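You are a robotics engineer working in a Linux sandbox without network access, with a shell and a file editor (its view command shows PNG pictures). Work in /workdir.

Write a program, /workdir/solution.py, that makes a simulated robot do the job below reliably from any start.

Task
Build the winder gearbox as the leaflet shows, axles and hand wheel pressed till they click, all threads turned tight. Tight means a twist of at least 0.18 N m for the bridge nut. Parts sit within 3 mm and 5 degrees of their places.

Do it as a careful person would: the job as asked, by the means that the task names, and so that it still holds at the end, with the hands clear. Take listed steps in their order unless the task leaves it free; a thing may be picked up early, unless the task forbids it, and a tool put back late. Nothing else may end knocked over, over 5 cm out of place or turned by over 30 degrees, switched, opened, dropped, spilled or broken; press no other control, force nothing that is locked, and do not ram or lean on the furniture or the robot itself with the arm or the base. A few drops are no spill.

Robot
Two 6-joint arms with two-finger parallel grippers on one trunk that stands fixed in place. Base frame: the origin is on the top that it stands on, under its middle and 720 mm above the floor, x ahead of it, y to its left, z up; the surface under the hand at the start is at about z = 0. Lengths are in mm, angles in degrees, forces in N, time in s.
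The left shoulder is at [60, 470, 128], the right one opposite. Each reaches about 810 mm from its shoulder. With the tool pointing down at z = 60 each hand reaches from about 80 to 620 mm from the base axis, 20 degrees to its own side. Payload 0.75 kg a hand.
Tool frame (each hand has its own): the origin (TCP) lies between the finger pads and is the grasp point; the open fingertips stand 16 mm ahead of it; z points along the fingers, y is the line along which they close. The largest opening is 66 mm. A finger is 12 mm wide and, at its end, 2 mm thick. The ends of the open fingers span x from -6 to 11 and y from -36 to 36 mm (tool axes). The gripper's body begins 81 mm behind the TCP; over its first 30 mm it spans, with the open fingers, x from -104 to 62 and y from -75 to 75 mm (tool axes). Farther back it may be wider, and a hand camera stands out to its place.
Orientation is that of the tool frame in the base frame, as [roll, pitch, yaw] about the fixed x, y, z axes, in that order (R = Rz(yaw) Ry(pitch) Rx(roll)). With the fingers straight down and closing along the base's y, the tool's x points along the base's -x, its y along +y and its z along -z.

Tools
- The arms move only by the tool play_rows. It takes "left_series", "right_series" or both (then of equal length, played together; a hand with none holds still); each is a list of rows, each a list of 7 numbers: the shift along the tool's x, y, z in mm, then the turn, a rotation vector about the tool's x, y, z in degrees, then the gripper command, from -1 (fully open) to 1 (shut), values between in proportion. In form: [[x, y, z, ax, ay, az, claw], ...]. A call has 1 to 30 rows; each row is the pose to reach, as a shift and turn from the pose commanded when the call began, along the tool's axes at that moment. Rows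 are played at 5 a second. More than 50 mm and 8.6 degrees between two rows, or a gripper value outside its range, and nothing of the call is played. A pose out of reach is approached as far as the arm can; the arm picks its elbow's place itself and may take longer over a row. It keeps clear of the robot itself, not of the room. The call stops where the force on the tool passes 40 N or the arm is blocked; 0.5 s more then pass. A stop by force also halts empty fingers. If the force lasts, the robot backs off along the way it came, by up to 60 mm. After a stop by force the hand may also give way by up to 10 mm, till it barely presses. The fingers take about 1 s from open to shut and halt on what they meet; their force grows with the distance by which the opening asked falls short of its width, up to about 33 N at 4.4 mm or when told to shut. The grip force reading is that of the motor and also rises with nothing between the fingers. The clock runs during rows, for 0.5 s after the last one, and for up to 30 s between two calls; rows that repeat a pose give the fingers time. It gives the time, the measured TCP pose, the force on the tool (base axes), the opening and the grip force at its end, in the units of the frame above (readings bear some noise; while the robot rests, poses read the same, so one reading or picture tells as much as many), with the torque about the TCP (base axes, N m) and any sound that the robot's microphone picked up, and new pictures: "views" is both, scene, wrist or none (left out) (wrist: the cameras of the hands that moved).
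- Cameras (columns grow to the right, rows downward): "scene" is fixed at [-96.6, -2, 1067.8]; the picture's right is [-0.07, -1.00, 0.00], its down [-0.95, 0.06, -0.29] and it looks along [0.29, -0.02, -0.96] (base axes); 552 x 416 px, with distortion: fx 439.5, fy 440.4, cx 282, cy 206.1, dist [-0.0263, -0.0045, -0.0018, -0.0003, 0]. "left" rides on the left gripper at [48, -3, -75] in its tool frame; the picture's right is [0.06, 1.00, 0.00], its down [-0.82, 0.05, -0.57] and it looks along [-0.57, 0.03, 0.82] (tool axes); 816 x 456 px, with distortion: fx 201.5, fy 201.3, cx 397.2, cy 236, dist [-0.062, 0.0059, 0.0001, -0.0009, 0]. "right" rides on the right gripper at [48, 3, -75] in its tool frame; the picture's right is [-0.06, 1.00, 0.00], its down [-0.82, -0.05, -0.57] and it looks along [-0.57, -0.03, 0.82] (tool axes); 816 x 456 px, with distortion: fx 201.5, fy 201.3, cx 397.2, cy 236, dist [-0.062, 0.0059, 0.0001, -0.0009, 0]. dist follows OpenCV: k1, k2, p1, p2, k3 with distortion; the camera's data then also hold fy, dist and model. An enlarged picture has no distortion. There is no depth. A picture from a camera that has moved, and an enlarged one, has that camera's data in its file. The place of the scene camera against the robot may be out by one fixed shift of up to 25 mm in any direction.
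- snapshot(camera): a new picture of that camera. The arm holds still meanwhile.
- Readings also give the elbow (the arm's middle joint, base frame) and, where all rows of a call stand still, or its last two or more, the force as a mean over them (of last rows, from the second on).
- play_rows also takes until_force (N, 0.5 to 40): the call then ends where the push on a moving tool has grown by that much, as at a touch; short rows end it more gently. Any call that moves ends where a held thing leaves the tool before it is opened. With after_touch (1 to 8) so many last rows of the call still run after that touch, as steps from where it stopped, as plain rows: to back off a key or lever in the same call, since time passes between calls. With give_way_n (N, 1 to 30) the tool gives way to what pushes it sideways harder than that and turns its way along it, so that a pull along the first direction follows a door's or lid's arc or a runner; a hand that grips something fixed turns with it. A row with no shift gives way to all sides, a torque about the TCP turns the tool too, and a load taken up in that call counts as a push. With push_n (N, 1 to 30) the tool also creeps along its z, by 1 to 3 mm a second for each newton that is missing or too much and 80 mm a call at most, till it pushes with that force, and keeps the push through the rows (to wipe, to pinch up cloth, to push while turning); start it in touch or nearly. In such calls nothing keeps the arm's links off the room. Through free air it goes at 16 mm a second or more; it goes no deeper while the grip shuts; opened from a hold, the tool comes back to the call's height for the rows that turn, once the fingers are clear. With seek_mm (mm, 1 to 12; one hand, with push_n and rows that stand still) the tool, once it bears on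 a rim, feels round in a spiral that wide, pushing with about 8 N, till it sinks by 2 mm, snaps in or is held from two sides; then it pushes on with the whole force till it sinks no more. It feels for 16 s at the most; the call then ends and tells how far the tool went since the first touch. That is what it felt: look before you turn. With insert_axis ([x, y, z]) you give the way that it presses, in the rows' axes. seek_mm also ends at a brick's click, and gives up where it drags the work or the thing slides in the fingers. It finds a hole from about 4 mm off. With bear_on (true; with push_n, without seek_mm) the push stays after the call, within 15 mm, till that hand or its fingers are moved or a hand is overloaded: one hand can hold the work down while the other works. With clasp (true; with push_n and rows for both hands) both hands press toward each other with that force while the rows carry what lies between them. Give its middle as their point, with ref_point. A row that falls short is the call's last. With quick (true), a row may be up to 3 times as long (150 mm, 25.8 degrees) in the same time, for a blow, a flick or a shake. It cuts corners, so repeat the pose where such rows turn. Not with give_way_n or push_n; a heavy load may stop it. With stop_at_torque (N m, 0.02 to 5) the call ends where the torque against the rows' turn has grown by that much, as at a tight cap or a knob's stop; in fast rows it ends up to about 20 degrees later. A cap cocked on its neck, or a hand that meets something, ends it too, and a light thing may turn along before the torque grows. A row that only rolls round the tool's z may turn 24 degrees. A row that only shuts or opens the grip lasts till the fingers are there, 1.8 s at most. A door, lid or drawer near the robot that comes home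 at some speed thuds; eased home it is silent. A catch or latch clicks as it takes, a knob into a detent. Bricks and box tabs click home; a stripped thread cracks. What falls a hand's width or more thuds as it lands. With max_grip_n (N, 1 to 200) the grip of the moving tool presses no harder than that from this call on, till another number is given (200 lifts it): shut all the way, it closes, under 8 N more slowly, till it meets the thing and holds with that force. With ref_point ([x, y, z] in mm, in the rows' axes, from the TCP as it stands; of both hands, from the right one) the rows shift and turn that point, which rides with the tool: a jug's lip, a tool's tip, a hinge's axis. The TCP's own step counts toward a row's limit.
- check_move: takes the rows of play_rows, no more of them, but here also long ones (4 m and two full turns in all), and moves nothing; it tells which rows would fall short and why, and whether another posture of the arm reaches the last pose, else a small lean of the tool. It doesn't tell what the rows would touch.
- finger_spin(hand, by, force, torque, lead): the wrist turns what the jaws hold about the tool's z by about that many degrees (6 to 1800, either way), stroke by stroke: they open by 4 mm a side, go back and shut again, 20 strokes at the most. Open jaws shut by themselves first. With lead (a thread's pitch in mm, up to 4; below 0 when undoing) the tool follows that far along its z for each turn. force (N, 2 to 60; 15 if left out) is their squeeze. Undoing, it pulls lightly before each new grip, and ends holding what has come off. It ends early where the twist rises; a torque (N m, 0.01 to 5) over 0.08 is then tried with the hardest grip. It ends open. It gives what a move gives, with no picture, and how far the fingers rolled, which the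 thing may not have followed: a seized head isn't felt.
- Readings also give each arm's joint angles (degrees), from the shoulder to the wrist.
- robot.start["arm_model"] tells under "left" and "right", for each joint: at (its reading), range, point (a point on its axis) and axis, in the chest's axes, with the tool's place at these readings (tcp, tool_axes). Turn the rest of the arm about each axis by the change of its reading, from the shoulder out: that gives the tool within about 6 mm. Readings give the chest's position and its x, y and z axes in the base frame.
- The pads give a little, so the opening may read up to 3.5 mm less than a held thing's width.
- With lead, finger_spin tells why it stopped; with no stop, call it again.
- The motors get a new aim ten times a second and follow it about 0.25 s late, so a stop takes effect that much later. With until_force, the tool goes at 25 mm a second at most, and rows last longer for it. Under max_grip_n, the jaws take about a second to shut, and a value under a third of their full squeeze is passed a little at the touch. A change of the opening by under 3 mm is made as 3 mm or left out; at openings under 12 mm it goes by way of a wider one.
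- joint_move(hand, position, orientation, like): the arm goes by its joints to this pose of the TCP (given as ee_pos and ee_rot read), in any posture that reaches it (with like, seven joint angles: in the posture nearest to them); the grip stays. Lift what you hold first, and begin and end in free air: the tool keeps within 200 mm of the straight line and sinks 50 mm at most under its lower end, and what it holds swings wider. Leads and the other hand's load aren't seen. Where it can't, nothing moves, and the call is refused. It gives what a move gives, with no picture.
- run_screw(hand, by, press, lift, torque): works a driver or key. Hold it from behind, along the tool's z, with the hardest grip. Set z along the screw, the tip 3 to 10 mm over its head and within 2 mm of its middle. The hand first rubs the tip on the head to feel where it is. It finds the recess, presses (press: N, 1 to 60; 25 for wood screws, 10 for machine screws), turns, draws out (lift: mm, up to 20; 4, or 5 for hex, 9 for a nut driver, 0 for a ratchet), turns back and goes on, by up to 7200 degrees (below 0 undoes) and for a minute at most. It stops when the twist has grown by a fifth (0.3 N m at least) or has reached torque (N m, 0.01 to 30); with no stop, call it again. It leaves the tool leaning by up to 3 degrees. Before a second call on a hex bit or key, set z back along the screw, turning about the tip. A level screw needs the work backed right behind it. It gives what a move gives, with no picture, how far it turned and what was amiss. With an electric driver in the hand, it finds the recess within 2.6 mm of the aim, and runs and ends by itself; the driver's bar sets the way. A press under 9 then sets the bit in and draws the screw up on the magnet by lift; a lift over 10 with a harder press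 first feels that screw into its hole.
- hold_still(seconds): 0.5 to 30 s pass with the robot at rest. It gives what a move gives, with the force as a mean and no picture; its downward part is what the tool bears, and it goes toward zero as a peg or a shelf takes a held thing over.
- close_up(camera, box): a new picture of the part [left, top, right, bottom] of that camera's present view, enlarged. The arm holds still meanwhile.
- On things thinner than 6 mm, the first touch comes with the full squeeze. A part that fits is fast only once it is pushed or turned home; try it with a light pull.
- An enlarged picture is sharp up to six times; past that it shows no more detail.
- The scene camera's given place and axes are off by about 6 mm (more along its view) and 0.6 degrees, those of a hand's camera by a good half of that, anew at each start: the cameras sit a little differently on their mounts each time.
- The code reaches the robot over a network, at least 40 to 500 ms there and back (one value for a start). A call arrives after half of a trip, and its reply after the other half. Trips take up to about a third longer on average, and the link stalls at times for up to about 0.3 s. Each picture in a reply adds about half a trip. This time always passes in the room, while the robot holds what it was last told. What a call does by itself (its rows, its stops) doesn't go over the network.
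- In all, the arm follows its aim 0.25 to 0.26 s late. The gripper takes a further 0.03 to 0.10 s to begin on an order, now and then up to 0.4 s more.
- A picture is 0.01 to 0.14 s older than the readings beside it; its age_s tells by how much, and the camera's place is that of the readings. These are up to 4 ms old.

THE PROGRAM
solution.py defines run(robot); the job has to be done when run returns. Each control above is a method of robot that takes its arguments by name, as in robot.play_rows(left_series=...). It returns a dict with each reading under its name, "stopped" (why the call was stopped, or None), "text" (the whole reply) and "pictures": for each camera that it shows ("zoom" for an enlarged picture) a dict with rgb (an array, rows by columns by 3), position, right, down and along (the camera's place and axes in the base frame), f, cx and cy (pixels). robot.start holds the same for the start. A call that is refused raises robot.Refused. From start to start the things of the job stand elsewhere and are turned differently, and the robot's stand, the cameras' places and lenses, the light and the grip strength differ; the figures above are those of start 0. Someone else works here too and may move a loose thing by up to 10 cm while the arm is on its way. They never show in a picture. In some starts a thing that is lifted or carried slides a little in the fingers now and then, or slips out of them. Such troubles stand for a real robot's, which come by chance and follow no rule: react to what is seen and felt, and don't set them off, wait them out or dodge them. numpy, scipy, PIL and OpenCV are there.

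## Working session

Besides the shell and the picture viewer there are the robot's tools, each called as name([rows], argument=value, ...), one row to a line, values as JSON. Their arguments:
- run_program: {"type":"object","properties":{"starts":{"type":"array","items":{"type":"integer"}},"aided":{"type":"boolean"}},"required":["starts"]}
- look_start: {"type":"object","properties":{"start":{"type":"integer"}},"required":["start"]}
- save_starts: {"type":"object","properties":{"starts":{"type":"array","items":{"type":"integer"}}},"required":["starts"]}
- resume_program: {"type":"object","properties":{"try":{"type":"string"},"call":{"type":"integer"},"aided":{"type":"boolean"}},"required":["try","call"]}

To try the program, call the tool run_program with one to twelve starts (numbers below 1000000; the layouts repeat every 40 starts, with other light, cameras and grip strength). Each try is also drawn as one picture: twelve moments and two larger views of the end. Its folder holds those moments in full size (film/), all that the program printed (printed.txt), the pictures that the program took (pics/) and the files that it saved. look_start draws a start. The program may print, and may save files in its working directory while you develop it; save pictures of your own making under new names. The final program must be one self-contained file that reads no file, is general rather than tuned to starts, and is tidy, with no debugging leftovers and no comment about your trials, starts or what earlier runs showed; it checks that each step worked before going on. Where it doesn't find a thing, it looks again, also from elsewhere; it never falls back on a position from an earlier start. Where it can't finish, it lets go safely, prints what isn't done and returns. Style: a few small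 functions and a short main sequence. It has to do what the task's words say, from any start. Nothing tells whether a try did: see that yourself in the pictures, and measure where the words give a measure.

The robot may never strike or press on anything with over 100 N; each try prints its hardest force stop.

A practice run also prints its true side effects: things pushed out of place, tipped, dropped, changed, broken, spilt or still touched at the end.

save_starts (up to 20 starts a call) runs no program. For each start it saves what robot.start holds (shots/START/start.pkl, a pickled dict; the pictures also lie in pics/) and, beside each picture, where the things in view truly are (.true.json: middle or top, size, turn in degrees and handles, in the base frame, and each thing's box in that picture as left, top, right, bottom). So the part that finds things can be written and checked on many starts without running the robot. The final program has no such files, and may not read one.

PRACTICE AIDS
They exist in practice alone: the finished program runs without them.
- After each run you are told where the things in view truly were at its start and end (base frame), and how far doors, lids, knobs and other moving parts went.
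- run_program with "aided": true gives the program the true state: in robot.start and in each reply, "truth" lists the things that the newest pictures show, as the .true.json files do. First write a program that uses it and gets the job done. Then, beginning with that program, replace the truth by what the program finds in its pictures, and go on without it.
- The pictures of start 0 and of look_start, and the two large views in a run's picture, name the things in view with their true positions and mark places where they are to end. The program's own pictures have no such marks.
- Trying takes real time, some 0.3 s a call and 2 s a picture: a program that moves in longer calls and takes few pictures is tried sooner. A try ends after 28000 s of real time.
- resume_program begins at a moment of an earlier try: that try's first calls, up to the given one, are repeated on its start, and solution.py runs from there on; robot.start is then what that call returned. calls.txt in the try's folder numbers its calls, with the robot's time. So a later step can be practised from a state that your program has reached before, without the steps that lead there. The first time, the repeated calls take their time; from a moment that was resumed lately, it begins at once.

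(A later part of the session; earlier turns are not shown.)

```bash
cd /workdir && cat src/a_math.py src/b_shapes.py src/d_arm.py
```

```text
import re
from collections import namedtuple
from itertools import product

import cv2
import numpy as np
from numpy.linalg import inv, norm
from scipy.ndimage import gaussian_filter1d
from scipy.optimize import least_squares
from scipy.spatial.transform import Rotation

UP = np.array([0.0, 0.0, 1.0])

# ---------------------------------------------------------------- poses (mm, degrees)


def pose(place=(0, 0, 0), turn=(0, 0, 0)):
    """A 4 x 4 pose from a place and a rotation vector."""
    T = np.eye(4)
    T[:3, :3] = cv2.Rodrigues(np.radians(np.array(turn, float)))[0]
    T[:3, 3] = place
    return T


def shift(x, y, z):
    return pose((x, y, z))


def spin(axis, angle):
    return pose(turn=np.eye(3)[axis] * angle)


def twist(x):
    return pose(x[:3], x[3:6])


def untwist(T):
    return np.r_[T[:3, 3], Rotation.from_matrix(T[:3, :3]).as_rotvec(degrees=True)]


def carry(T, points):
    return np.asarray(points, float) @ T[:3, :3].T + T[:3, 3]


def unit(v):
    return v / (norm(v, axis=-1, keepdims=True) + 1e-12)


def heading(v):
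    return np.degrees(np.arctan2(v[1], v[0]))


def wrap(angle):
    return (angle + 180) % 360 - 180


def downward(place, yaw, lean=0):
    """Fingers down, the camera on the side `yaw`; `lean` tips the fingers away from it."""
    return pose(place, (0, 0, yaw)) @ spin(0, 180) @ spin(1, -lean)


# ---------------------------------------------------------------- arm geometry

SHOULDER = np.array([60.0, 470.0, 128.0])
UPPER_ARM, FOREARM, HAND = np.hypot(300, 60), 300.0, 199.7
CRANK = np.degrees(np.arctan2(60, 300))
STIFFNESS = np.array([1.4, 4.5, 3.8, 0.78, 1.55, 0.2])  # N m per degree
FRICTION = np.array([0.35, 0.65, 0.6, 0.2, 0.2, 0.35])  # degrees that a joint trails its aim
WRIST, SHOULDER_ALONE = np.array([0, 0, 0, 1, 1, 1]), np.eye(6)[1]
MOUNT = {1: twist([47.6, -2.9, -74.1, -28.07, -26.45, 83.63]),
         -1: twist([48.0, 3.05, -74.7, -26.86, -28.53, 90.21])}


def links(q, side):
    """The frames after each joint: waist, shoulder, elbow, forearm roll, wrist pitch, tool roll."""
    frames = [pose(SHOULDER * [1, side, 1], (0, 0, q[0]))]
    for step in (spin(1, q[1]), pose((60, 0, 300), (0, q[2] - 90, 0)),
                 pose((FOREARM, 0, 0), (q[3], 0, 0)), spin(1, q[4]),
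                 spin(1, 90) @ pose((0, 0, HAND), (0, 0, q[5]))):
        frames.append(frames[-1] @ step)
    return frames


def tool_at(q, side):
    return links(q, side)[-1]


def wrist_of(T, side):
    return T[:3, 3] - HAND * T[:3, 2] - SHOULDER * [1, side, 1]


def joints_for(T, side):
    wrist = wrist_of(T, side)
    span = norm(wrist)

    def corner(a, b, c):
        return np.degrees(np.arccos(np.clip((a * a + b * b - c * c) / (2 * a * b), -1, 1)))

    waist = heading(wrist)
    shoulder = heading((wrist[2], norm(wrist[:2]))) - corner(UPPER_ARM, span, FOREARM) - CRANK
    elbow = 180 - corner(UPPER_ARM, FOREARM, span) + CRANK
    rest = inv(spin(2, waist) @ spin(1, shoulder + elbow - 90)) @ T @ spin(1, -90)
    return np.r_[waist, shoulder, elbow, Rotation.from_matrix(rest[:3, :3]).as_euler("XYX", degrees=True)]


def levers(q, side, point):
    """Which way and how far this point moves for a degree of each joint."""
    return np.radians([np.cross(frame[:3, axis], point - frame[:3, 3])
                       for frame, axis in zip(links(q, side), (2, 1, 1, 0, 1, 2))])


def leads(q, side, point, force):
    """How far each motor's aim must lead its joint for the arm to exert this force at this point."""
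    return np.degrees(levers(q, side, point)) @ force / 1000 / STIFFNESS


def sag(q):
    """How far each motor's aim must lead its joint to bear the arm's weight."""
    upper, fore = np.sin(np.radians([q[1] + CRANK, q[1] + q[2]]))
    hand = leads(q, 1, carry(tool_at(q, 1), -100 * UP), 5.2 * UP)
    return hand - (0, 0.1 * upper + 0.53 * fore, 0.22 * fore, 0, 0, 0)


# ---------------------------------------------------------------- shapes

Tier = namedtuple("Tier", "foot top radius bevel teeth", defaults=(0, None))


def strokes(corners, spacing=1.0):
    """Points along a chain of corners, each with its direction, as rows of six."""
    corners = np.asarray(corners, float)
    rows = []
    for a, b in zip(corners, corners[1:]):
        count = max(1, round(norm(b - a) / spacing))
        rows += [np.r_[a + (b - a) * (i + 0.5) / count, unit(b - a)] for i in range(count)]
    return np.array(rows)


def circle(radius, z, x=0.0):
    a = np.linspace(0, 2 * np.pi, int(20 + 3 * radius), endpoint=False)
    return np.c_[x + radius * np.cos(a), radius * np.sin(a), z + 0 * a, -np.sin(a), np.cos(a), 0 * a]


def toothed(count, flank, z):
    """The rim of a toothed face with a gap at angle 0; `flank` runs from a tooth's middle on, as (pitches, radius)."""
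    pitches, r = np.transpose([(-s, r) for s, r in flank[:0:-1]] + flank)
    angles = 2 * np.pi / count * (np.arange(count)[:, None] + 0.5 + pitches)
    return np.vstack([strokes(np.c_[r * np.cos(a), r * np.sin(a), z + 0 * a], 2) for a in angles])


class Turned:
    """A round part standing on its foot: tiers about a bore with a bevelled mouth."""

    def __init__(self, *tiers, bore=0.0, mouth=0.0):
        self.tiers, self.bore = tiers, bore + mouth
        self.height, self.radius = tiers[-1].top, max(tier.radius for tier in tiers)
        self.half = np.array([self.radius, self.radius, self.height / 2])
        self.face = max(tiers, key=lambda tier: tier.radius).top
        self.patch = circle((bore + tiers[-1].radius) / 2, self.height)[:, :3]
        teeth = [tier.teeth[0] for tier in tiers if tier.teeth]
        self.toothed = bool(teeth)
        self.turns = np.arange(0, 360 / min(teeth), 90 / max(teeth)) if teeth else [0]
        rims = [circle(self.bore, self.height)] if bore else []
        rims += [circle(bore, self.height - mouth)] if mouth else []
        for foot, top, radius, bevel, teeth in tiers:
            if teeth:
                rims.append(toothed(*teeth, top))
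            else:
                rims += [circle(radius, foot), circle(radius - bevel, top)]
                rims += [circle(radius, top - bevel)] if bevel else []
        self.rims = np.vstack(rims)

    def edges(self, eye):
        found = [self.rims]
        for tier in self.tiers:
            for side in (1, -1) if not tier.teeth else ():
                a = np.arctan2(eye[1], eye[0]) + side * np.arccos(min(1, tier.radius / norm(eye[:2])))
                x, y = tier.radius * np.cos(a), tier.radius * np.sin(a)
                found.append(strokes([(x, y, tier.foot), (x, y, tier.top - tier.bevel)], 1.5))
        return np.vstack(found)

    def gap(self, p):
        r, z = np.hypot(p[..., 0], p[..., 1]), p[..., 2]
        outside = [np.max([r - radius, foot - z, z - top, (r - radius + z - top + bevel) / 2], axis=0)
                   for foot, top, radius, bevel, _ in self.tiers]
        return np.maximum(np.min(outside, axis=0), self.bore - r if self.bore else -r - 9)


class Plate:
    """A slab with rounded corners and circles, as (x, radius), on its top."""

    def __init__(self, length, width, foot, height, corner, circles=()):
        self.half = np.array([length, width, height]) / 2
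        self.height = self.face = height
        self.patch, self.turns, self.toothed = circle(10, height)[:, :3], np.arange(-2.1, 2.2, 0.7), False
        x, y = self.half[:2]
        sides = [strokes(ends, 3) for z in (foot, height) for s in (1, -1)
                 for ends in ([(corner - x, s * y, z), (x - corner, s * y, z)],
                              [(s * x, corner - y, z), (s * x, y - corner, z)])]
        self.rims = np.vstack(sides + [circle(radius, height, at) for at, radius in circles])

    def edges(self, eye):
        return self.rims

    def gap(self, p):
        return (abs(p - UP * self.half) - self.half).max(-1)


class Fingers:
    """Both fingers in the tool frame, at some opening."""

    def __init__(self, width):
        self.width = width

    def edges(self, eye):
        return np.vstack([strokes((chain + [0, self.width / 2, 0]) * [1, s, 1])
                          for s in (1, -1) for chain in FINGER_EDGES])

    def gap(self, p):
        x, y, back = p[..., 0], abs(p[..., 1]) - self.width / 2, TIP[2] - p[..., 2]
        return np.max([-back, back - 100, 0.105 * back - y, y - np.interp(back, (0, 56, 96), (2, 26, 30)),
                       np.interp(back, (0, 70), (TIP[0] - 5, -29)) - x,
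                       x - np.interp(back, (0, 54, 70), (TIP[0] + 5, 20, 30))], axis=0)


TIP = np.array([3.1, 0.0, 16.7])
FINGER_EDGES = TIP + [[(5, 2, 0), (10.5, 14.3, -28)], [(5, 0, 0), (-5, 0, 0)], [(-5, 0, 0), (-11.7, 1.85, -20)]]

PITCH, STUD_X, BED_TOP, AXLE_FOOT, REST_TOP = 36.35, 115.0, 16.0, 6.0, 12.0
WHEEL_TEETH = 24, [(0, 25.7), (0.075, 25.7), (0.225, 24), (0.3, 21.5), (0.5, 21.5)]
PINION_TEETH = 12, [(0, 13.7), (0.06, 13.7), (0.225, 12), (0.26, 9.5), (0.5, 9.5)]
LOBES = 12, [(0, 13), (0.3, 11.9), (0.5, 11.7)]


def tube(height):
    return Turned(Tier(0, height, 6.5, 0.4), bore=3.15, mouth=0.6)


SHAPES = {
    "bed": Plate(260, 76.1, 2.6, BED_TOP, 8, [(i * PITCH, 3) for i in range(-2, 3)]
                 + [(i * PITCH, radius) for i in (-2, 2) for radius in (14.15, 16.95)]),
    "bridge": Plate(256, 30, 0, 6, 10, [(x, 3.45) for x in (-STUD_X, -PITCH, 0, PITCH, 2 * PITCH, STUD_X)] + [(-2 * PITCH, 7.45)]),
    "rack": Plate(190, 40, 0, 24, 4, [(38 * i, 3.7) for i in range(-2, 3)]), "rest": Plate(170, 46, 0, 12, 2),
    "stud": Turned(Tier(0, 62, 3, 1.2)),
    "axle": Turned(Tier(1.2, 64, 3, 1.2)),
    "short spacer": tube(9), "medium spacer": tube(18), "long spacer": tube(27), "pillar": tube(48),
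    "input gear": Turned(Tier(0, 8, 13.7, 0, PINION_TEETH), Tier(8, 59, 7, 0.4), Tier(59, 67, 5, 0.4),
                         bore=3.15, mouth=0.5),
    "double gear": Turned(Tier(0, 8, 25.7, 0, WHEEL_TEETH), Tier(8, 17, 13.7, 0, PINION_TEETH), bore=3.15),
    "output gear": Turned(Tier(0, 8, 25.7, 0, WHEEL_TEETH), Tier(8, 20, 15.3), bore=3.15),
    "nut": Turned(Tier(0, 4, 6.5), Tier(4, 15, 13, 0, LOBES), bore=3.15),
    "hand wheel": Turned(Tier(0, 15, 21, 2)),
}


NOWHERE = shift(0, 0, -999)


class Thing:
    """A shape at a pose; with a `base`, the pose is reckoned from that thing and rides with it."""

    def __init__(self, name, at, base=None, shape=None):
        self.name, self.at, self.base, self.shape = name, at, base, shape or SHAPES[name]
        self.step = None  # the leaflet's step that it was fitted for
        self.origin = self.stance = None  # while held: where it stood, and the hand's yaw and lean for placing it
        self.turned, self.tight = 0, False  # of a nut

    @property
    def T(self):
        return self.at if self.base is None else self.base.T @ self.at

    @T.setter
    def T(self, T):
        self.at = T if self.base is None else inv(self.base.T) @ T

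    def lose(self):
        self.at, self.base, self.step, self.turned = NOWHERE, None, None, 0

    def gap(self, points):
        """Roughly how far these points lie outside of it."""
        return self.shape.gap(carry(inv(self.T), points))

    @property
    def place(self):
        return self.T[:3, 3]

    def cage(self, margin):
        """The corners of a box round it."""
        x, y = self.shape.half[:2] + margin
        return carry(self.T, [(i * x, j * y, z) for i in (1, -1) for j in (1, -1) for z in (0, self.shape.height)])


# ---------------------------------------------------------------- one arm


class Trouble(Exception):
    """A step went wrong."""


class Arm:
    """Moves in true poses: `fault` holds the offsets of its joints and of its hand."""

    def __init__(self, robot, side, readings):
        self.robot, self.side, self.readings = robot, side, readings
        self.name = "left" if side > 0 else "right"
        self.fault, self.mount = np.zeros(12), MOUNT[side]
        self.astray, self.fingers_seen = True, False
        self.opening, self.command, self.lag = 66.0, None, np.zeros(3)
        self.clicks, self.pops, self.snapped = 0, 0, False

    def call(self, control, **arguments):
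        try:
            reply = getattr(self.robot, control)(**arguments)
        except self.robot.Refused as refusal:
            raise Trouble(refusal) from None
        self.readings.update(reply)
        for sound in re.findall("snap|pop", " ".join(re.findall("^heard.*", reply["text"], re.MULTILINE))):
            self.snapped = sound == "snap"
            self.clicks += 1 if self.snapped else -1
            self.pops += not self.snapped
        return reply

    def reading(self, key):
        return self.readings[f"{self.name}_{key}"]

    @property
    def q(self):
        turn = Rotation.from_euler("xyz", self.reading("ee_rot"), degrees=True).as_rotvec(degrees=True)
        return joints_for(pose(self.reading("ee_pos"), turn), self.side)

    @property
    def T(self):
        return self.tool(self.q, self.fault)

    @property
    def width(self):
        return self.reading("gripper_width")

    @property
    def torque(self):
        return self.reading("moment")[2]

    @property
    def repose(self):
        """The aims under which the arm stays where it is and pushes on nothing."""
        return self.q + sag(self.q)

    def tool(self, q, fault):
        return tool_at(q + fault[:6], self.side) @ twist(fault[6:])

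    def levers(self, point):
        return levers(self.q + self.fault[:6], self.side, point)

    def leads(self, point, force):
        return leads(self.q + self.fault[:6], self.side, point, force)

    def aim(self, T):
        q = joints_for(T @ inv(twist(self.fault[6:])), self.side) - self.fault[:6]
        return q + sag(q)

    def jump(self, q):
        """Goes to these joint aims by the robot's own planner, which also makes the command known."""
        T = tool_at(q, self.side)
        self.call("joint_move", hand=self.name, position=T[:3, 3].tolist(), like=self.reading("joint angles"),
                  orientation=Rotation.from_matrix(T[:3, :3]).as_euler("xyz", degrees=True).tolist())
        self.command, self.astray = q, False

    def series(self, aims):
        """These joint aims as the rows of one call."""
        origin = inv(tool_at(self.command, self.side))
        return {self.name + "_series": [[*untwist(origin @ tool_at(q, self.side)).tolist(), 1 - self.opening / 33] for q in aims]}

    def reaches(self, poses):
        return "fall short" not in self.call("check_move", **self.series(map(self.aim, poses)))["text"]

    def play(self, keys, **options):
        """Plays joint aims, one a row, with more rows between those that lie too far apart."""
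        aims = []
        for a, b in zip([self.command, *keys], keys):
            step = untwist(inv(tool_at(a, self.side)) @ tool_at(b, self.side))
            rows = max(norm(step[:3]) / 45, norm(step[3:]) / 8) if any(a[:5] != b[:5]) else 0
            aims += list(np.linspace(a, b, int(rows) + 2)[1:])
        for batch in (aims[i:i + 30] for i in range(0, len(aims), 30)):
            reply = self.call("play_rows", **self.series(batch), views="none", **options)
            self.command = batch[-1]
            if reply["stopped"] or "out of reach" in reply["text"]:
                self.command, self.astray = self.q + (0 if reply["stopped"] else sag(self.q)), True
                raise Trouble(reply["stopped"] or f"the {self.name} arm does not reach")

    def travel(self, T, rest=2):
        """Goes through free air, swinging round the shoulder, the wrist the way its joints allow."""
        if self.astray:
            self.jump(self.repose)
        start, end, axis = self.command, self.aim(T), SHOULDER * [1, self.side, 0]
        a, b = (tool_at(q, self.side)[:3, 3] - axis for q in (start, end))
        ends = np.array([(np.radians(heading(p)), norm(p[:2]), p[2]) for p in (a, b)])
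        turn = abs(end - start)
        count = int(max(norm(np.diff(ends, axis=0) * (ends[:, 1].max(), 1, 1)) / 35, turn.max() / 5,
                        turn[[0, 3, 5]].sum() / 7)) + 1
        aims = []
        for share in np.arange(1, count + 1) / count:
            angle, radius, z = ends[0] + (ends[1] - ends[0]) * share
            step = tool_at(start + (end - start) * share, self.side)
            step[:3, 3] = axis + (min(radius * np.cos(angle), max(a[0], b[0], 220)), radius * np.sin(angle), z)
            aims.append(joints_for(step, self.side))
        self.play(aims + [end] * rest)

    def glide(self, T, step=10, rest=2, **options):
        """Goes in a straight line from where the tool is, leading each joint by its friction."""
        origin = self.T
        way = untwist(inv(origin) @ T)
        count = int(max(norm(way[:3]) / step, norm(way[3:]) / 5)) + 1
        aims = np.array([self.aim(origin @ twist(way * i / count)) for i in range(count + 1)])
        aims = list(aims[1:] + FRICTION * np.clip((aims[1:] - aims[0]) / 0.15, -1, 1))
        self.play(aims + aims[-1:] * rest, **options)

    def lower(self, T, step=5, rest=1):
        """Glides down through free air and learns how far the fingertips trail."""
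        self.glide(pose(-self.lag) @ T, step, rest)
        off = carry(self.T, TIP) - carry(T, TIP)
        self.lag = np.clip(self.lag + off * (0.5, 0.5, 0.7), (-2, -2, -5), (2, 2, 5))

    def centre(self, point, target, within, way=None):
        """Aims a point of the tool at the target by the wrist alone; returns how far it then has to go along `way`.

        The joints stick and slip, so the fewer of them move, the truer is the way: by default that of the shoulder."""
        aims = np.where(WRIST, self.command, self.repose)
        for _ in range(8):
            place = carry(self.T, point)
            levers = self.levers(place)
            rest, *turns = np.linalg.solve(np.c_[levers[1] if way is None else way, levers[3], levers[4]], target - place)
            off = np.abs(turns) * norm(levers[3:5], axis=1)
            P('  centre', off * np.sign(turns))
            if norm(off) < within:
                break
            aims = aims + np.r_[0, 0, 0, (turns + 0.1 * np.sign(turns)) * (off > within / 2), 0]
            self.play([aims] * 2)
        return rest

    def dip(self, point, target, depth):
        """Lowers a point of the tool so far past the target by the shoulder alone."""
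        turn = self.centre(point, target, 0.6) + depth / norm(self.levers(target)[1])
        leads = np.sign(turn) * np.r_[0, np.linspace(0.4, FRICTION[1] + abs(turn), 7)]
        self.play([self.repose + lead * SHOULDER_ALONE for lead in leads])

    def rise(self, z, rest=0):
        """Lifts the fingertips straight up to this height."""
        self.glide(pose(UP * max(15, z - carry(self.T, TIP)[2])) @ self.T, 15, rest)

    def click(self, point, most):
        """Bears down ever harder till it snaps; returns False if nothing was there to bear on.

        The shoulder does the work; the other joints are led by just what they yield, so that they drag nothing aside."""
        force, base, floor = 0, self.repose, carry(self.T, TIP)[2] - 8
        shoulder = max(self.command[1], base[1] + FRICTION[1])
        while not self.snapped and force < most and self.reading("ft_force")[2] < 33:
            if carry(self.T, TIP)[2] < floor:
                return False
            shoulder += 0.35
            per_newton = self.leads(point, -UP)
            force = max(0, (shoulder - FRICTION[1] - self.repose[1]) / per_newton[1])
            q0 = self.q
            self.play([np.where(SHOULDER_ALONE, shoulder, base + force * per_newton)] * 3)
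            P('  bear', force, self.q - q0, self.reading('ft_force'), self.reading('moment'), carry(self.T, TIP) - point)
        P('click', self.snapped, force, self.reading('ft_force'), carry(self.T, TIP) - point)
        return True

    def ease(self, point):
        """Takes the load off all joints at once and lifts, so that the fingertips have no time to drag."""
        aims = self.repose + self.leads(point, 10 * UP)
        self.play([aims, aims - 2 * SHOULDER_ALONE])

    def push(self, force, point):
        """Bears down on a point harder by this force."""
        lead = self.leads(point, -force * UP)
        self.play([self.command + lead * share for share in (0.5, 1, 1, 1)])

    def roll(self, angle, step, **options):
        """Turns the last joint alone to this angle; returns whether no torque stopped it."""
        angles = np.linspace(self.command[5], angle, int(abs(angle - self.command[5]) / step) + 2)[1:]
        try:
            self.play([np.r_[self.command[:5], a] for a in angles], **options)
        except Trouble as stop:
            if "torque" not in str(stop):
                raise
            return False
        return True

    def grip(self, opening, **options):
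        rows = 2 + int(abs(self.width - opening) / 12)
        self.opening = opening
        self.play([self.command] * rows, **options)

    def look(self, points=None):
        """An enlarged picture that takes in these points, or all that lies below the hand."""
        T, size = self.T @ self.mount, np.array([816, 456])
        uv = np.array([(198, 5), (596, 223)])
        if points is not None:
            p = carry(inv(T), points)
            xy = np.clip(p[:, :2] / np.maximum(p[:, 2:], 1), -2, 2)
            uv = xy * (1 + BARREL * np.minimum((xy ** 2).sum(1, keepdims=True), 3)) * FOCAL + CENTRE
        half = size / 2 * np.clip(((np.ptp(uv, axis=0) + 10) / size).max(), 1 / 6, 0.8)
        middle = np.clip((uv.min(0) + uv.max(0)) / 2, half, size - half)
        box = [int(round(edge)) for edge in (*(middle - half), *(middle + half))]
        picture = self.call("close_up", camera=self.name, box=box)["pictures"]["zoom"]
        return View(picture, T, Thing("fingers", self.T, shape=Fingers(self.width)))

    def find_fingers(self):
        """Learns how the camera sits on its mount from where it sees the fingers."""
        edges = moved(self.T, Fingers(self.width).edges(None))
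        view = self.look(carry(self.T, TIP + [(x, y, 0) for x in (-25, 25) for y in (-60, 60)]))
        moves = np.array([move + UP * z for move in grid(9, 1) for z in np.arange(-15, 16, 1.5)]) @ self.T[:3, :3].T
        best = pose(moves[match(view, edges, moves, 0.7).argmax()])
        found, share = fit(view, best @ self.T @ pose(TIP), moved(best, edges), np.repeat([5, 0.2], 3), (1.5, 1, 0.7))
        if share > 0.6:
            self.mount, self.fingers_seen = pose(TIP) @ inv(found) @ self.T @ self.mount, True


FOCAL, CENTRE, BARREL = 201.5, (397.2, 236), -0.062
```

```bash
cd /workdir && cat src/c_vision.py src/g_find.py
```

```text
# ---------------------------------------------------------------- pictures


class View:
    """A picture taken from the pose T, with the fingers that stand in it."""

    def __init__(self, picture, T, fingers):
        self.rgb = picture["rgb"].astype(np.float32) + 8
        self.f = np.array([picture["f"], picture.get("fy", picture["f"])])
        self.centre = np.array([picture["cx"], picture["cy"]])
        self.T, self.fingers, self.slopes = T, fingers, {}
        self.size, self.white = np.array(self.rgb.shape[1::-1]), np.percentile(self.rgb[::4, ::4], 90, axis=(0, 1))

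    def pixels(self, points, camera=None):
        p = carry(inv(self.T if camera is None else camera), points)
        return np.clip(p[..., :2] / np.maximum(p[..., 2:], 1e-3), -9, 9) * self.f + self.centre

    def sample(self, uv, image=None):
        """Colours at an array of pixels, NaN outside the picture."""
        uv = uv.astype(np.float32)
        return cv2.remap(self.rgb if image is None else image, uv[..., 0], uv[..., 1], cv2.INTER_LINEAR,
                         borderMode=cv2.BORDER_CONSTANT, borderValue=(np.nan,) * 4)

    def colours(self, points):
        return np.nan_to_num(self.sample(self.pixels(points)[None])[0], nan=1)

    def plan(self, z):
        """A map of what lies at the height z round the picture's middle: its cells and their log colours."""
        ray = self.T[:3, :3] @ np.r_[(self.size / 2 - self.centre) / self.f, 1]
        cells = self.T[:3, 3] + ray * (z - self.T[2, 3]) / ray[2] + square(270)
        return cells, np.log(self.sample(self.pixels(cells)))

    def hides(self, points, screens):
        """Which points lie outside the picture, or behind the fingers or one of `screens`."""
        rays = points[:, None] + unit(self.T[:3, 3] - points)[:, None] * SIGHT_STEPS[:, None]
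        hidden = (abs(self.pixels(points) / self.size - 0.5) > 0.495).any(1)
        for thing in screens:
            hidden |= (thing.gap(rays) < -0.05).any(1)
        return hidden | (self.fingers.gap(rays) < 0.3).any(1)

    def outline(self, things, screens=()):
        """The edges of these things that should show."""
        found = [moved(thing.T, thing.shape.edges(carry(inv(thing.T), self.T[:3, 3]))) for thing in things]
        edges = np.vstack(found)
        return edges[~self.hides(edges[:, :3], {*things, *screens})]

    def across(self, edges):
        """Each edge point's pixel, the way across the edge there, and the pixels per mm."""
        uv = self.pixels(edges[:, :3])
        along = self.pixels(edges[:, :3] + 0.1 * edges[:, 3:]) - uv
        depth = carry(inv(self.T), edges[:, :3])[:, 2:]
        return uv, unit(along[:, ::-1] * [1, -1]), self.f[0] / np.maximum(depth, 10)


SIGHT_STEPS = np.r_[0.5, 1, 2, 3, np.arange(4, 60, 2), np.arange(60, 260, 5)]


def moved(T, edges):
    return np.c_[carry(T, edges[:, :3]), edges[:, 3:] @ T[:3, :3].T]


def trace(view, edges, reach):
    """Finds each edge within `reach` mm: its pixel, and the way across it, scaled to mm and by trust."""
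    uv, normal, scale = view.across(edges)
    offsets = np.arange(-reach - 1, reach + 1, 0.1)
    line = uv[:, None] + (normal * scale)[:, None] * offsets[:, None]
    aside = (normal[:, ::-1] * [1, -1] * scale)[:, None]
    colours = np.mean([view.sample(line + aside * s) for s in (-0.25, 0, 0.25)], axis=0)
    sigma = max(1.2, 10 / np.median(scale))
    slope = np.nan_to_num(norm(gaussian_filter1d(colours, sigma, axis=1, order=1), axis=2))
    contrast = np.nan_to_num(2.5 * sigma * slope / gaussian_filter1d(colours.mean(2), sigma, axis=1))
    peak = (slope >= np.roll(slope, 1, 1)) & (slope > np.roll(slope, -1, 1)) & (abs(offsets) < reach)
    merit = peak * np.minimum(contrast, 0.3) * np.exp(-(offsets / reach) ** 2)
    rows, best = np.arange(len(uv)), np.clip(merit.argmax(1), 1, len(offsets) - 2)
    a, b, c = (slope[rows, best + i] for i in (-1, 0, 1))
    offset = offsets[best] + 0.1 * np.clip((a - c) / (2 * (a - 2 * b + c) - 1e-9), -1, 1)
    trust = (merit[rows, best] > 0) * np.clip(contrast[rows, best] / 0.15 - 0.3, 0, 1)
    return uv + normal * scale * offset[:, None], normal / scale * trust[:, None]


def fit(view, T, edges, doubt, reaches=(1.5, 1.0, 0.6, 0.4)):
    """Refines the pose T of what has these edges; `doubt` is how far each freedom may be off.

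    Returns the pose and the share of the edges that were met."""
    if len(edges) < 12:
        return T, 0.0
    edges, x = moved(inv(T), edges), np.zeros(6)
    for reach in reaches:
        uv, normal = trace(view, moved(T @ twist(x), edges), reach)

        def misfit(x):
            off = view.pixels(carry(T @ twist(x), edges[:, :3])) - uv
            return np.r_[(off * normal).sum(1), 0.05 * len(edges) ** 0.5 * x / doubt]

        x = least_squares(misfit, x, loss=lambda z: lenient(z, len(edges)), f_scale=reach / 3, max_nfev=20).x
    trust = norm(normal * view.across(moved(T @ twist(x), edges))[2], axis=1)
    return T @ twist(x), np.mean(trust * (abs(misfit(x)[:-6]) < 0.25 * trust))


def lenient(z, count):
    """A loss that forgives outliers among the first `count` residuals only."""
    loss = np.array([z, np.ones_like(z), np.zeros_like(z)])
    t = 1 + z[:count]
    loss[:, :count] = np.log(t), 1 / t, -1 / t ** 2
    return loss


def match(view, edges, moves, blur):
    """How well the picture bears out these edges, shifted by each of `moves`: up to 1."""
    if len(edges) < 12:
        return np.zeros(len(moves))
    _, normal, scale = view.across(edges)
    sigma = max(0.8, round(2 * blur * np.median(scale)) / 2)
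    if sigma not in view.slopes:
        smooth = cv2.GaussianBlur(np.log(view.rgb), (0, 0), sigma)
        view.slopes[sigma] = [cv2.Sobel(smooth, -1, i, 1 - i) * sigma * 0.3 for i in (1, 0)]
    uv = view.pixels(edges[:, :3] + moves[:, None])
    gx, gy = (np.nan_to_num(view.sample(uv, slope)) for slope in view.slopes[sigma])
    across, whole = ((gx * normal[:, :1] + gy * normal[:, 1:]) ** 2).sum(2), (gx ** 2 + gy ** 2).sum(2)
    return ((2 * across - whole) / (whole + 0.08 ** 2)).mean(1)


def grid(reach, step):
    x, y = np.meshgrid(*[np.arange(-reach, reach + step / 2, step)] * 2)
    return np.c_[x.ravel(), y.ravel(), 0 * x.ravel()]


def square(reach):
    """The cells of a map."""
    count = int(reach / 1.5)
    return grid(count * 1.5, 1.5).reshape(2 * count + 1, -1, 3)


def resemblance(field, pattern):
    """How like the pattern a map is round each cell, up to 1."""
    def mean(image, kernel):
        return cv2.filter2D(image.astype(np.float32), -1, kernel / kernel.sum())

    known, filled = ~np.isnan(field), np.nan_to_num(field)
    shares, means, squares = ([mean(image, np.maximum(sign * pattern, 0)) for sign in (1, -1)]
                              for image in (known, filled, filled ** 2))
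    seen = np.minimum(*shares) > 0.8
    means, squares = (np.array(sums) / np.maximum(shares, 0.5) for sums in (means, squares))
    return seen * (means[0] - means[1]) / 2 / np.sqrt(abs(squares.mean(0) - means.mean(0) ** 2) + 0.05 ** 2)


def peaks(cells, scores, count):
    """The highest summits of a map, as (score, place)."""
    summits = np.where(scores >= cv2.dilate(scores, np.ones((11, 11))), scores, -1).ravel()
    return [(summits[i], cells.reshape(-1, 3)[i]) for i in np.argsort(-summits)[:count]]


def first(pair):
    return pair[0]


# ---------------------------------------------------------------- finding things

WHITE, TEAL = (1, 1, 1), (0.35, 0.61, 0.61)
PAINTS = {"rack": (0.73, 0.6, 0.45), "bridge": (0.78, 0.2, 0.22), "double gear": (1.03, 0.54, 0.32),
          "output gear": (0.34, 0.47, 0.83), "hand wheel": TEAL, "input gear": TEAL, "pillar": (0.7, 0.57, 0.27),
          "nut": (0.25, 0.25, 0.25), "long spacer": WHITE, "medium spacer": WHITE, "short spacer": WHITE}


def best_guess(bench, view, part, moves, turns=(0,), blur=0.5):
    """Which of these shifts and turns of a part, with what rides on it, the picture bears out best: (score, pose)."""
    family, options = bench.family(part), []
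    screens = [thing for thing in bench.things if thing not in family and norm(thing.place - part.place) < 200]
    for turn in turns:
        guess = [Thing(thing.name, part.T @ spin(2, turn) @ inv(part.T) @ thing.T) for thing in family]
        scores = match(view, view.outline(guess, screens * (part is not bench.bed)), moves, blur)
        options.append((scores.max(), pose(moves[scores.argmax()]) @ part.T @ spin(2, turn)))
    return max(options, key=first)


def suits(view, name, colours):
    """How well each of these colours suits this part, up to 1."""
    off = np.log(colours / view.white / PAINTS[name])
    return np.exp(-off.var(-1) / 0.2 ** 2 - off.mean(-1) ** 2 / 1.3 ** 2)


def painted(view, name, T):
    """How well the colour on top of what stands at T suits this part."""
    return suits(view, name, np.median(view.colours(carry(T, SHAPES[name].patch)), axis=0))


def sightings(view, name):
    """Where something of this part's outline and colour shows in the picture, as (score, pose, view)."""
    shape, paint, found = SHAPES[name], np.log(PAINTS[name]), []
    cells, colours = view.plan(shape.face + REST_TOP * (name == "bridge"))
    field = colours @ unit(paint - paint.mean() + 0.001)
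    around = square(shape.half[0] + 8)
    bore = norm(around, axis=2) < 2.9
    for yaw in range(0, 180, 20) if isinstance(shape, Plate) else [0]:
        gap = shape.gap(carry(spin(2, -yaw), around + UP * (shape.face - 0.1)))
        outside = (gap > 0) * (gap < 3 + shape.half[1] / 4) * (10 * bore + (name != "nut"))
        for score, place in peaks(cells, resemblance(field, (gap < 0) - outside), 24 if name == "nut" else 8):
            T = pose(place - UP * shape.face, (0, 0, yaw))
            found.append((score * painted(view, name, T), T, view))
    return found


def slide_along(views, part):
    """Moves a plate along its length, on which its holes repeat, to where the pictures show its colour."""
    x = np.arange(-260, 260)
    line = carry(part.T, np.outer(x, (1, 0, 0)) + UP * part.shape.height)
    votes = sum(~view.hides(line, []) * (suits(view, part.name, view.colours(line)) - 0.25) for view in views)
    covered = np.convolve(np.sign(votes), np.ones(int(2 * part.shape.half[0])), "same")
    part.T = part.T @ shift(x[covered >= covered.max() - 1].mean(), 0, 0)


def refine(bench, views, view, part):
    """Fits a roughly placed part to a picture; a plate also to the others, and end for end."""
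    plate = isinstance(part.shape, Plate)
    if plate:
        part.T = best_guess(bench, view, part, grid(24, 2), np.arange(-12, 13, 3), 1.2)[1]
        slide_along(views, part)
        view = max(views, key=lambda view: len(view.outline([part])) - norm(view.T[:3, 3] - part.place) / 10)
    part.T = best_guess(bench, view, part, grid(5 + 3 * plate, 0.8), part.shape.turns)[1]
    if plate:
        ways = [[best_guess(bench, view, part, grid(4, 0.8), [turn])[0] for view in views] for turn in (0, 180)]
        part.T = part.T @ spin(2, 180 * np.sum(ways, axis=1).argmax())


def candidates(bench, views, part):
    """Poses that the part may have, the likeliest first, with how well all the pictures bear them out."""
    plate, tried, options = isinstance(part.shape, Plate), [], []
    for score, T, view in sorted((s for view in views for s in sightings(view, part.name)), key=first, reverse=True):
        if score < 0.2 or len(tried) == (4 if plate else 16):
            break
        if all(norm(T[:3, 3] - place) > 4 + 20 * plate for place in tried) and bench.is_free(T[:3, 3]):
            tried.append(T[:3, 3])
            part.T = T
            refine(bench, views, view, part)
            scores = [best_guess(bench, view, part, grid(4, 0.8))[0] * painted(view, part.name, part.T)
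                      for view in views if not view.hides(carry(part.T, part.shape.patch), []).any()]
            options.append((sum(scores) / (len(scores) + 1), part.T))
            part.T = NOWHERE
    return sorted(options, key=first, reverse=True)


def find_bed_again(bench, views):
    """Looks for the bed farther off if no picture shows it in its place."""
    bed, before = bench.bed, bench.bed.T
    if max(best_guess(bench, view, bed, grid(8, 1))[0] for view in views) < 0.3:
        view = max(views, key=lambda view: len(view.outline([bed])))
        bed.T = best_guess(bench, view, bed, grid(112, 4), np.arange(-45, 46, 3), 2.5)[1]
        score, T = best_guess(bench, view, bed, grid(6, 0.8), np.arange(-2, 2.1, 0.5))
        bed.T = T if score > 0.3 else before


def survey(bench):
    """Finds the bed and all that stands loose on the table; what is in doubt gets a close look."""
    views, parts = list(bench.tour()), [thing for thing in bench.things if thing.name in PAINTS and thing.base is None]
    find_bed_again(bench, views)
    if any(map(bench.held, bench.arms)):
        return
    rack, along = bench.rack, bench.rack.T[:3, 0]
    for part in parts:
        part.lose()
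    for name in PAINTS:
        missing = [part for part in parts if part.name == name]
        for score, T in candidates(bench, views, missing[0]) if missing else ():
            if missing and score > 0.1 and bench.is_free(T[:3, 3]):
                missing[0].T = T
                P('found', name, score, T[:3, 3], heading(T[:3, 0]))
                if score > 0.22 and "spacer" not in name or name in GRIPS and confirm(bench, missing[0]):
                    missing.pop(0)
                else:
                    missing[0].T = NOWHERE
    if rack.T[:3, 0] @ along < 0:
        rack.T = rack.T @ spin(2, 180)
    bench.rests += [Thing("rest", part.T @ shift(0, 0, -REST_TOP)) for part in parts if part.name == "bridge"]
    bench.backdrop = max(bench.backdrop, *(part.place[0] + 38 for part in parts))


def confirm(bench, part):
    """Looks at a part from close by and from two sides, which shows whether it has the right height."""
    move, rays, top = best_move(bench, part, part.T, part.T, LEANS), [], part.place[2] + part.shape.height
    if move.cost > 30:
        return False
    arm, inward = move.arm, np.array([250, 300 * move.arm.side, 0]) - part.place
    hover(bench, move, part)
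    for aside in (0, 90 * np.sign(inward @ arm.T[:3, 1])):
        if aside:
            arm.glide(pose(unit(inward) * 20) @ arm.T @ shift(0, aside, 0), step=25, rest=4)
        if not locate(bench, arm, part, 12):
            return False
        rays.append((carry(arm.T, arm.mount[:3, 3]), part.place + UP * part.shape.height))
    (eye, seen), (other_eye, other_seen) = rays
    along = np.linalg.lstsq(np.c_[seen - eye, other_eye - other_seen], other_eye - eye, rcond=None)[0][0]
    meeting = eye + along * (seen - eye)
    P('confirm', meeting - UP * top)
    part.T = pose(meeting - UP * part.shape.height - part.place) @ part.T
    return abs(meeting[2] - top) < 4.5


def settle(bench, view, part, reach):
    """Fits a part that stands within `reach` of its place to a picture; returns whether it is there."""
    before, part.T = part.T, best_guess(bench, view, part, grid(reach, 0.8), part.shape.turns)[1]
    edges = view.outline(bench.family(part), bench.things)
    T, share = fit(view, part.T, edges, np.array([3, 3, 1, 0.3, 0.3, 3]), (1, 0.6, 0.4))
    part.T = pose(T[:3, 3], (0, 0, heading(T[:3, 0]))) if share > 0.25 else before
    return share > 0.25


def locate(bench, arm, part, reach):
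    """Looks for a part near its place; an axle, whose ends hardly show, is found by what it stands in."""
    view = arm.look(part.cage(reach + 3))
    if part.name == "axle":
        return settle(bench, view, part.base, reach) and settle(bench, view, part, 0.8)
    return settle(bench, view, part, reach)


def support(view, things, screens=()):
    """How well the picture bears out that these things stand where they are thought to, up to 1."""
    return match(view, view.outline(things, screens), np.zeros((1, 3)), 0.4)[0]


def see_bed(bench, view):
    """Finds the bed afresh in this picture."""
    bed, options = bench.bed, []
    before = bed.T
    for reach in (0, 12):
        bed.T = best_guess(bench, view, bed, grid(reach, 1))[1]
        edges = view.outline(bench.family(bed), bench.things)
        bed.T = fit(view, bed.T, edges, np.array([2, 2, 0.5, 0.1, 0.1, 0.5]), (2.5, 1.5, 1, 0.6, 0.4))[0]
        options.append((support(view, bench.family(bed), bench.things), bed.T))
        bed.T = before
        if options[0][0] > 0.7:
            break
    score, T = max(options, key=first)
    P('  bed', score)
    if score < 0.3:
        raise Trouble("the bed is not where it was")
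    bed.T = T


def see_held(view, part):
    """Checks how the part sits in the fingers, between which it may have slid, tipped or turned.

    A shift along the line of sight hardly shows, so it takes the strongest evidence; a pillar's tilt shows at its foot."""
    hand, options = part.base.T, []
    before = part.at
    moves = np.array(list(product(np.arange(-7, 7.1, 0.5), [0], range(-9, 10)))) @ hand[:3, :3].T
    costs = norm(moves, axis=1) / 33 + (moves @ unit(part.place - view.T[:3, 3]) / 12) ** 2
    costs *= 1 if part.name in ("axle", "nut", "short spacer") else 0.25
    for tilt, turn in product(range(-15, 16, 3), part.shape.turns if part.shape.toothed else [0]):
        tipped = hand @ pose(TIP, (0, tilt, 0)) @ pose(-TIP) @ part.at @ spin(2, turn)
        edges = view.outline([Thing(part.name, tipped)])
        foot = edges[carry(inv(tipped), edges[:, :3])[:, 2] < 1]
        scores = match(view, np.vstack([edges] + [foot] * 6 * (part.name == "pillar")), moves, 0.4) - costs
        options.append((scores.max() - abs(tilt) / 50, pose(moves[scores.argmax()]) @ tipped))
    score, T = max(options, key=first)
    part.T = fit(view, T, view.outline([Thing(part.name, T)]), np.array([0.5, 0.5, 0.2, 0.3, 0.3, 3]), (0.8, 0.6, 0.4))[0]
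    P('held', support(view, [part]), score, untwist(part.at @ inv(before))[3:], (part.at - before)[:3, 3])
    mark(view, view.outline([part]), 'held')


def see_top(bench, view, part):
    """Finds the top of a standing axle, which leans till it has clicked: (score, how far off its place)."""
    edges, moves = view.outline([part], bench.others(part)), grid(8, 0.4)
    edges = edges[edges[:, 2] > part.place[2] + part.shape.height - 8]
    return max(zip(match(view, edges, moves, 0.4) - norm(moves, axis=1) / 100, moves), key=first)


def see_from_side(bench, arm):
    """Finds the bed from beside the input gear; returns how high above its seat that gear's teal begins."""
    x = LEAFLET[0].x
    view = arm.look(carry(bench.bed.T, list(product((x - 70, x + 120), [0], (-15, 75)))))
    see_bed(bench, view)
    foot, heights = carry(bench.bed.T, (x, 0, BED_TOP)), np.arange(2, 46)
    front = foot + 12 * unit((view.T[:3, 3] - foot) * [1, 1, 0]) + UP * heights[:, None]
    red, green, _ = (view.colours(front) / view.white).T
    teal = green > 1.3 * red
    height = heights[np.argmax(np.cumsum(teal[::-1] - 0.5)[::-1])]
    mark(view, np.vstack([view.outline(bench.family(bench.bed), bench.things)[:, :3], front[teal]]), 'side')
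    P('RES side', 'tip', carry(inv(bench.bed.T), carry(arm.T, TIP)) - (x, 0, 0), 'w', arm.width, 'gear', height)
    return height


def see_seated(bench, arm, part):
    """Checks that the part just let go stands on its seat, and notes how its teeth stand."""
    view = arm.look(part.cage(30))
    see_bed(bench, view)
    score, T = best_guess(bench, view, part, grid(1 + 1.5 * part.shape.toothed, 0.5), part.shape.turns, 0.4)
    if part.name == "axle":
        score = arm.snapped + see_top(bench, view, part)[0]
    P('seated', score)
    if score < 0.25:
        part.lose()
        raise Trouble(f"the {part.name} is not on its seat")
    if part.shape.toothed:
        edges = view.outline([Thing(part.name, T)], bench.others(part))
        T = fit(view, T, edges, np.array([1, 1, 0.5, 0.5, 0.5, 5]), (1, 0.6, 0.4))[0]
        part.T = pose(part.place, (0, 0, heading(T[:3, 0])))
```

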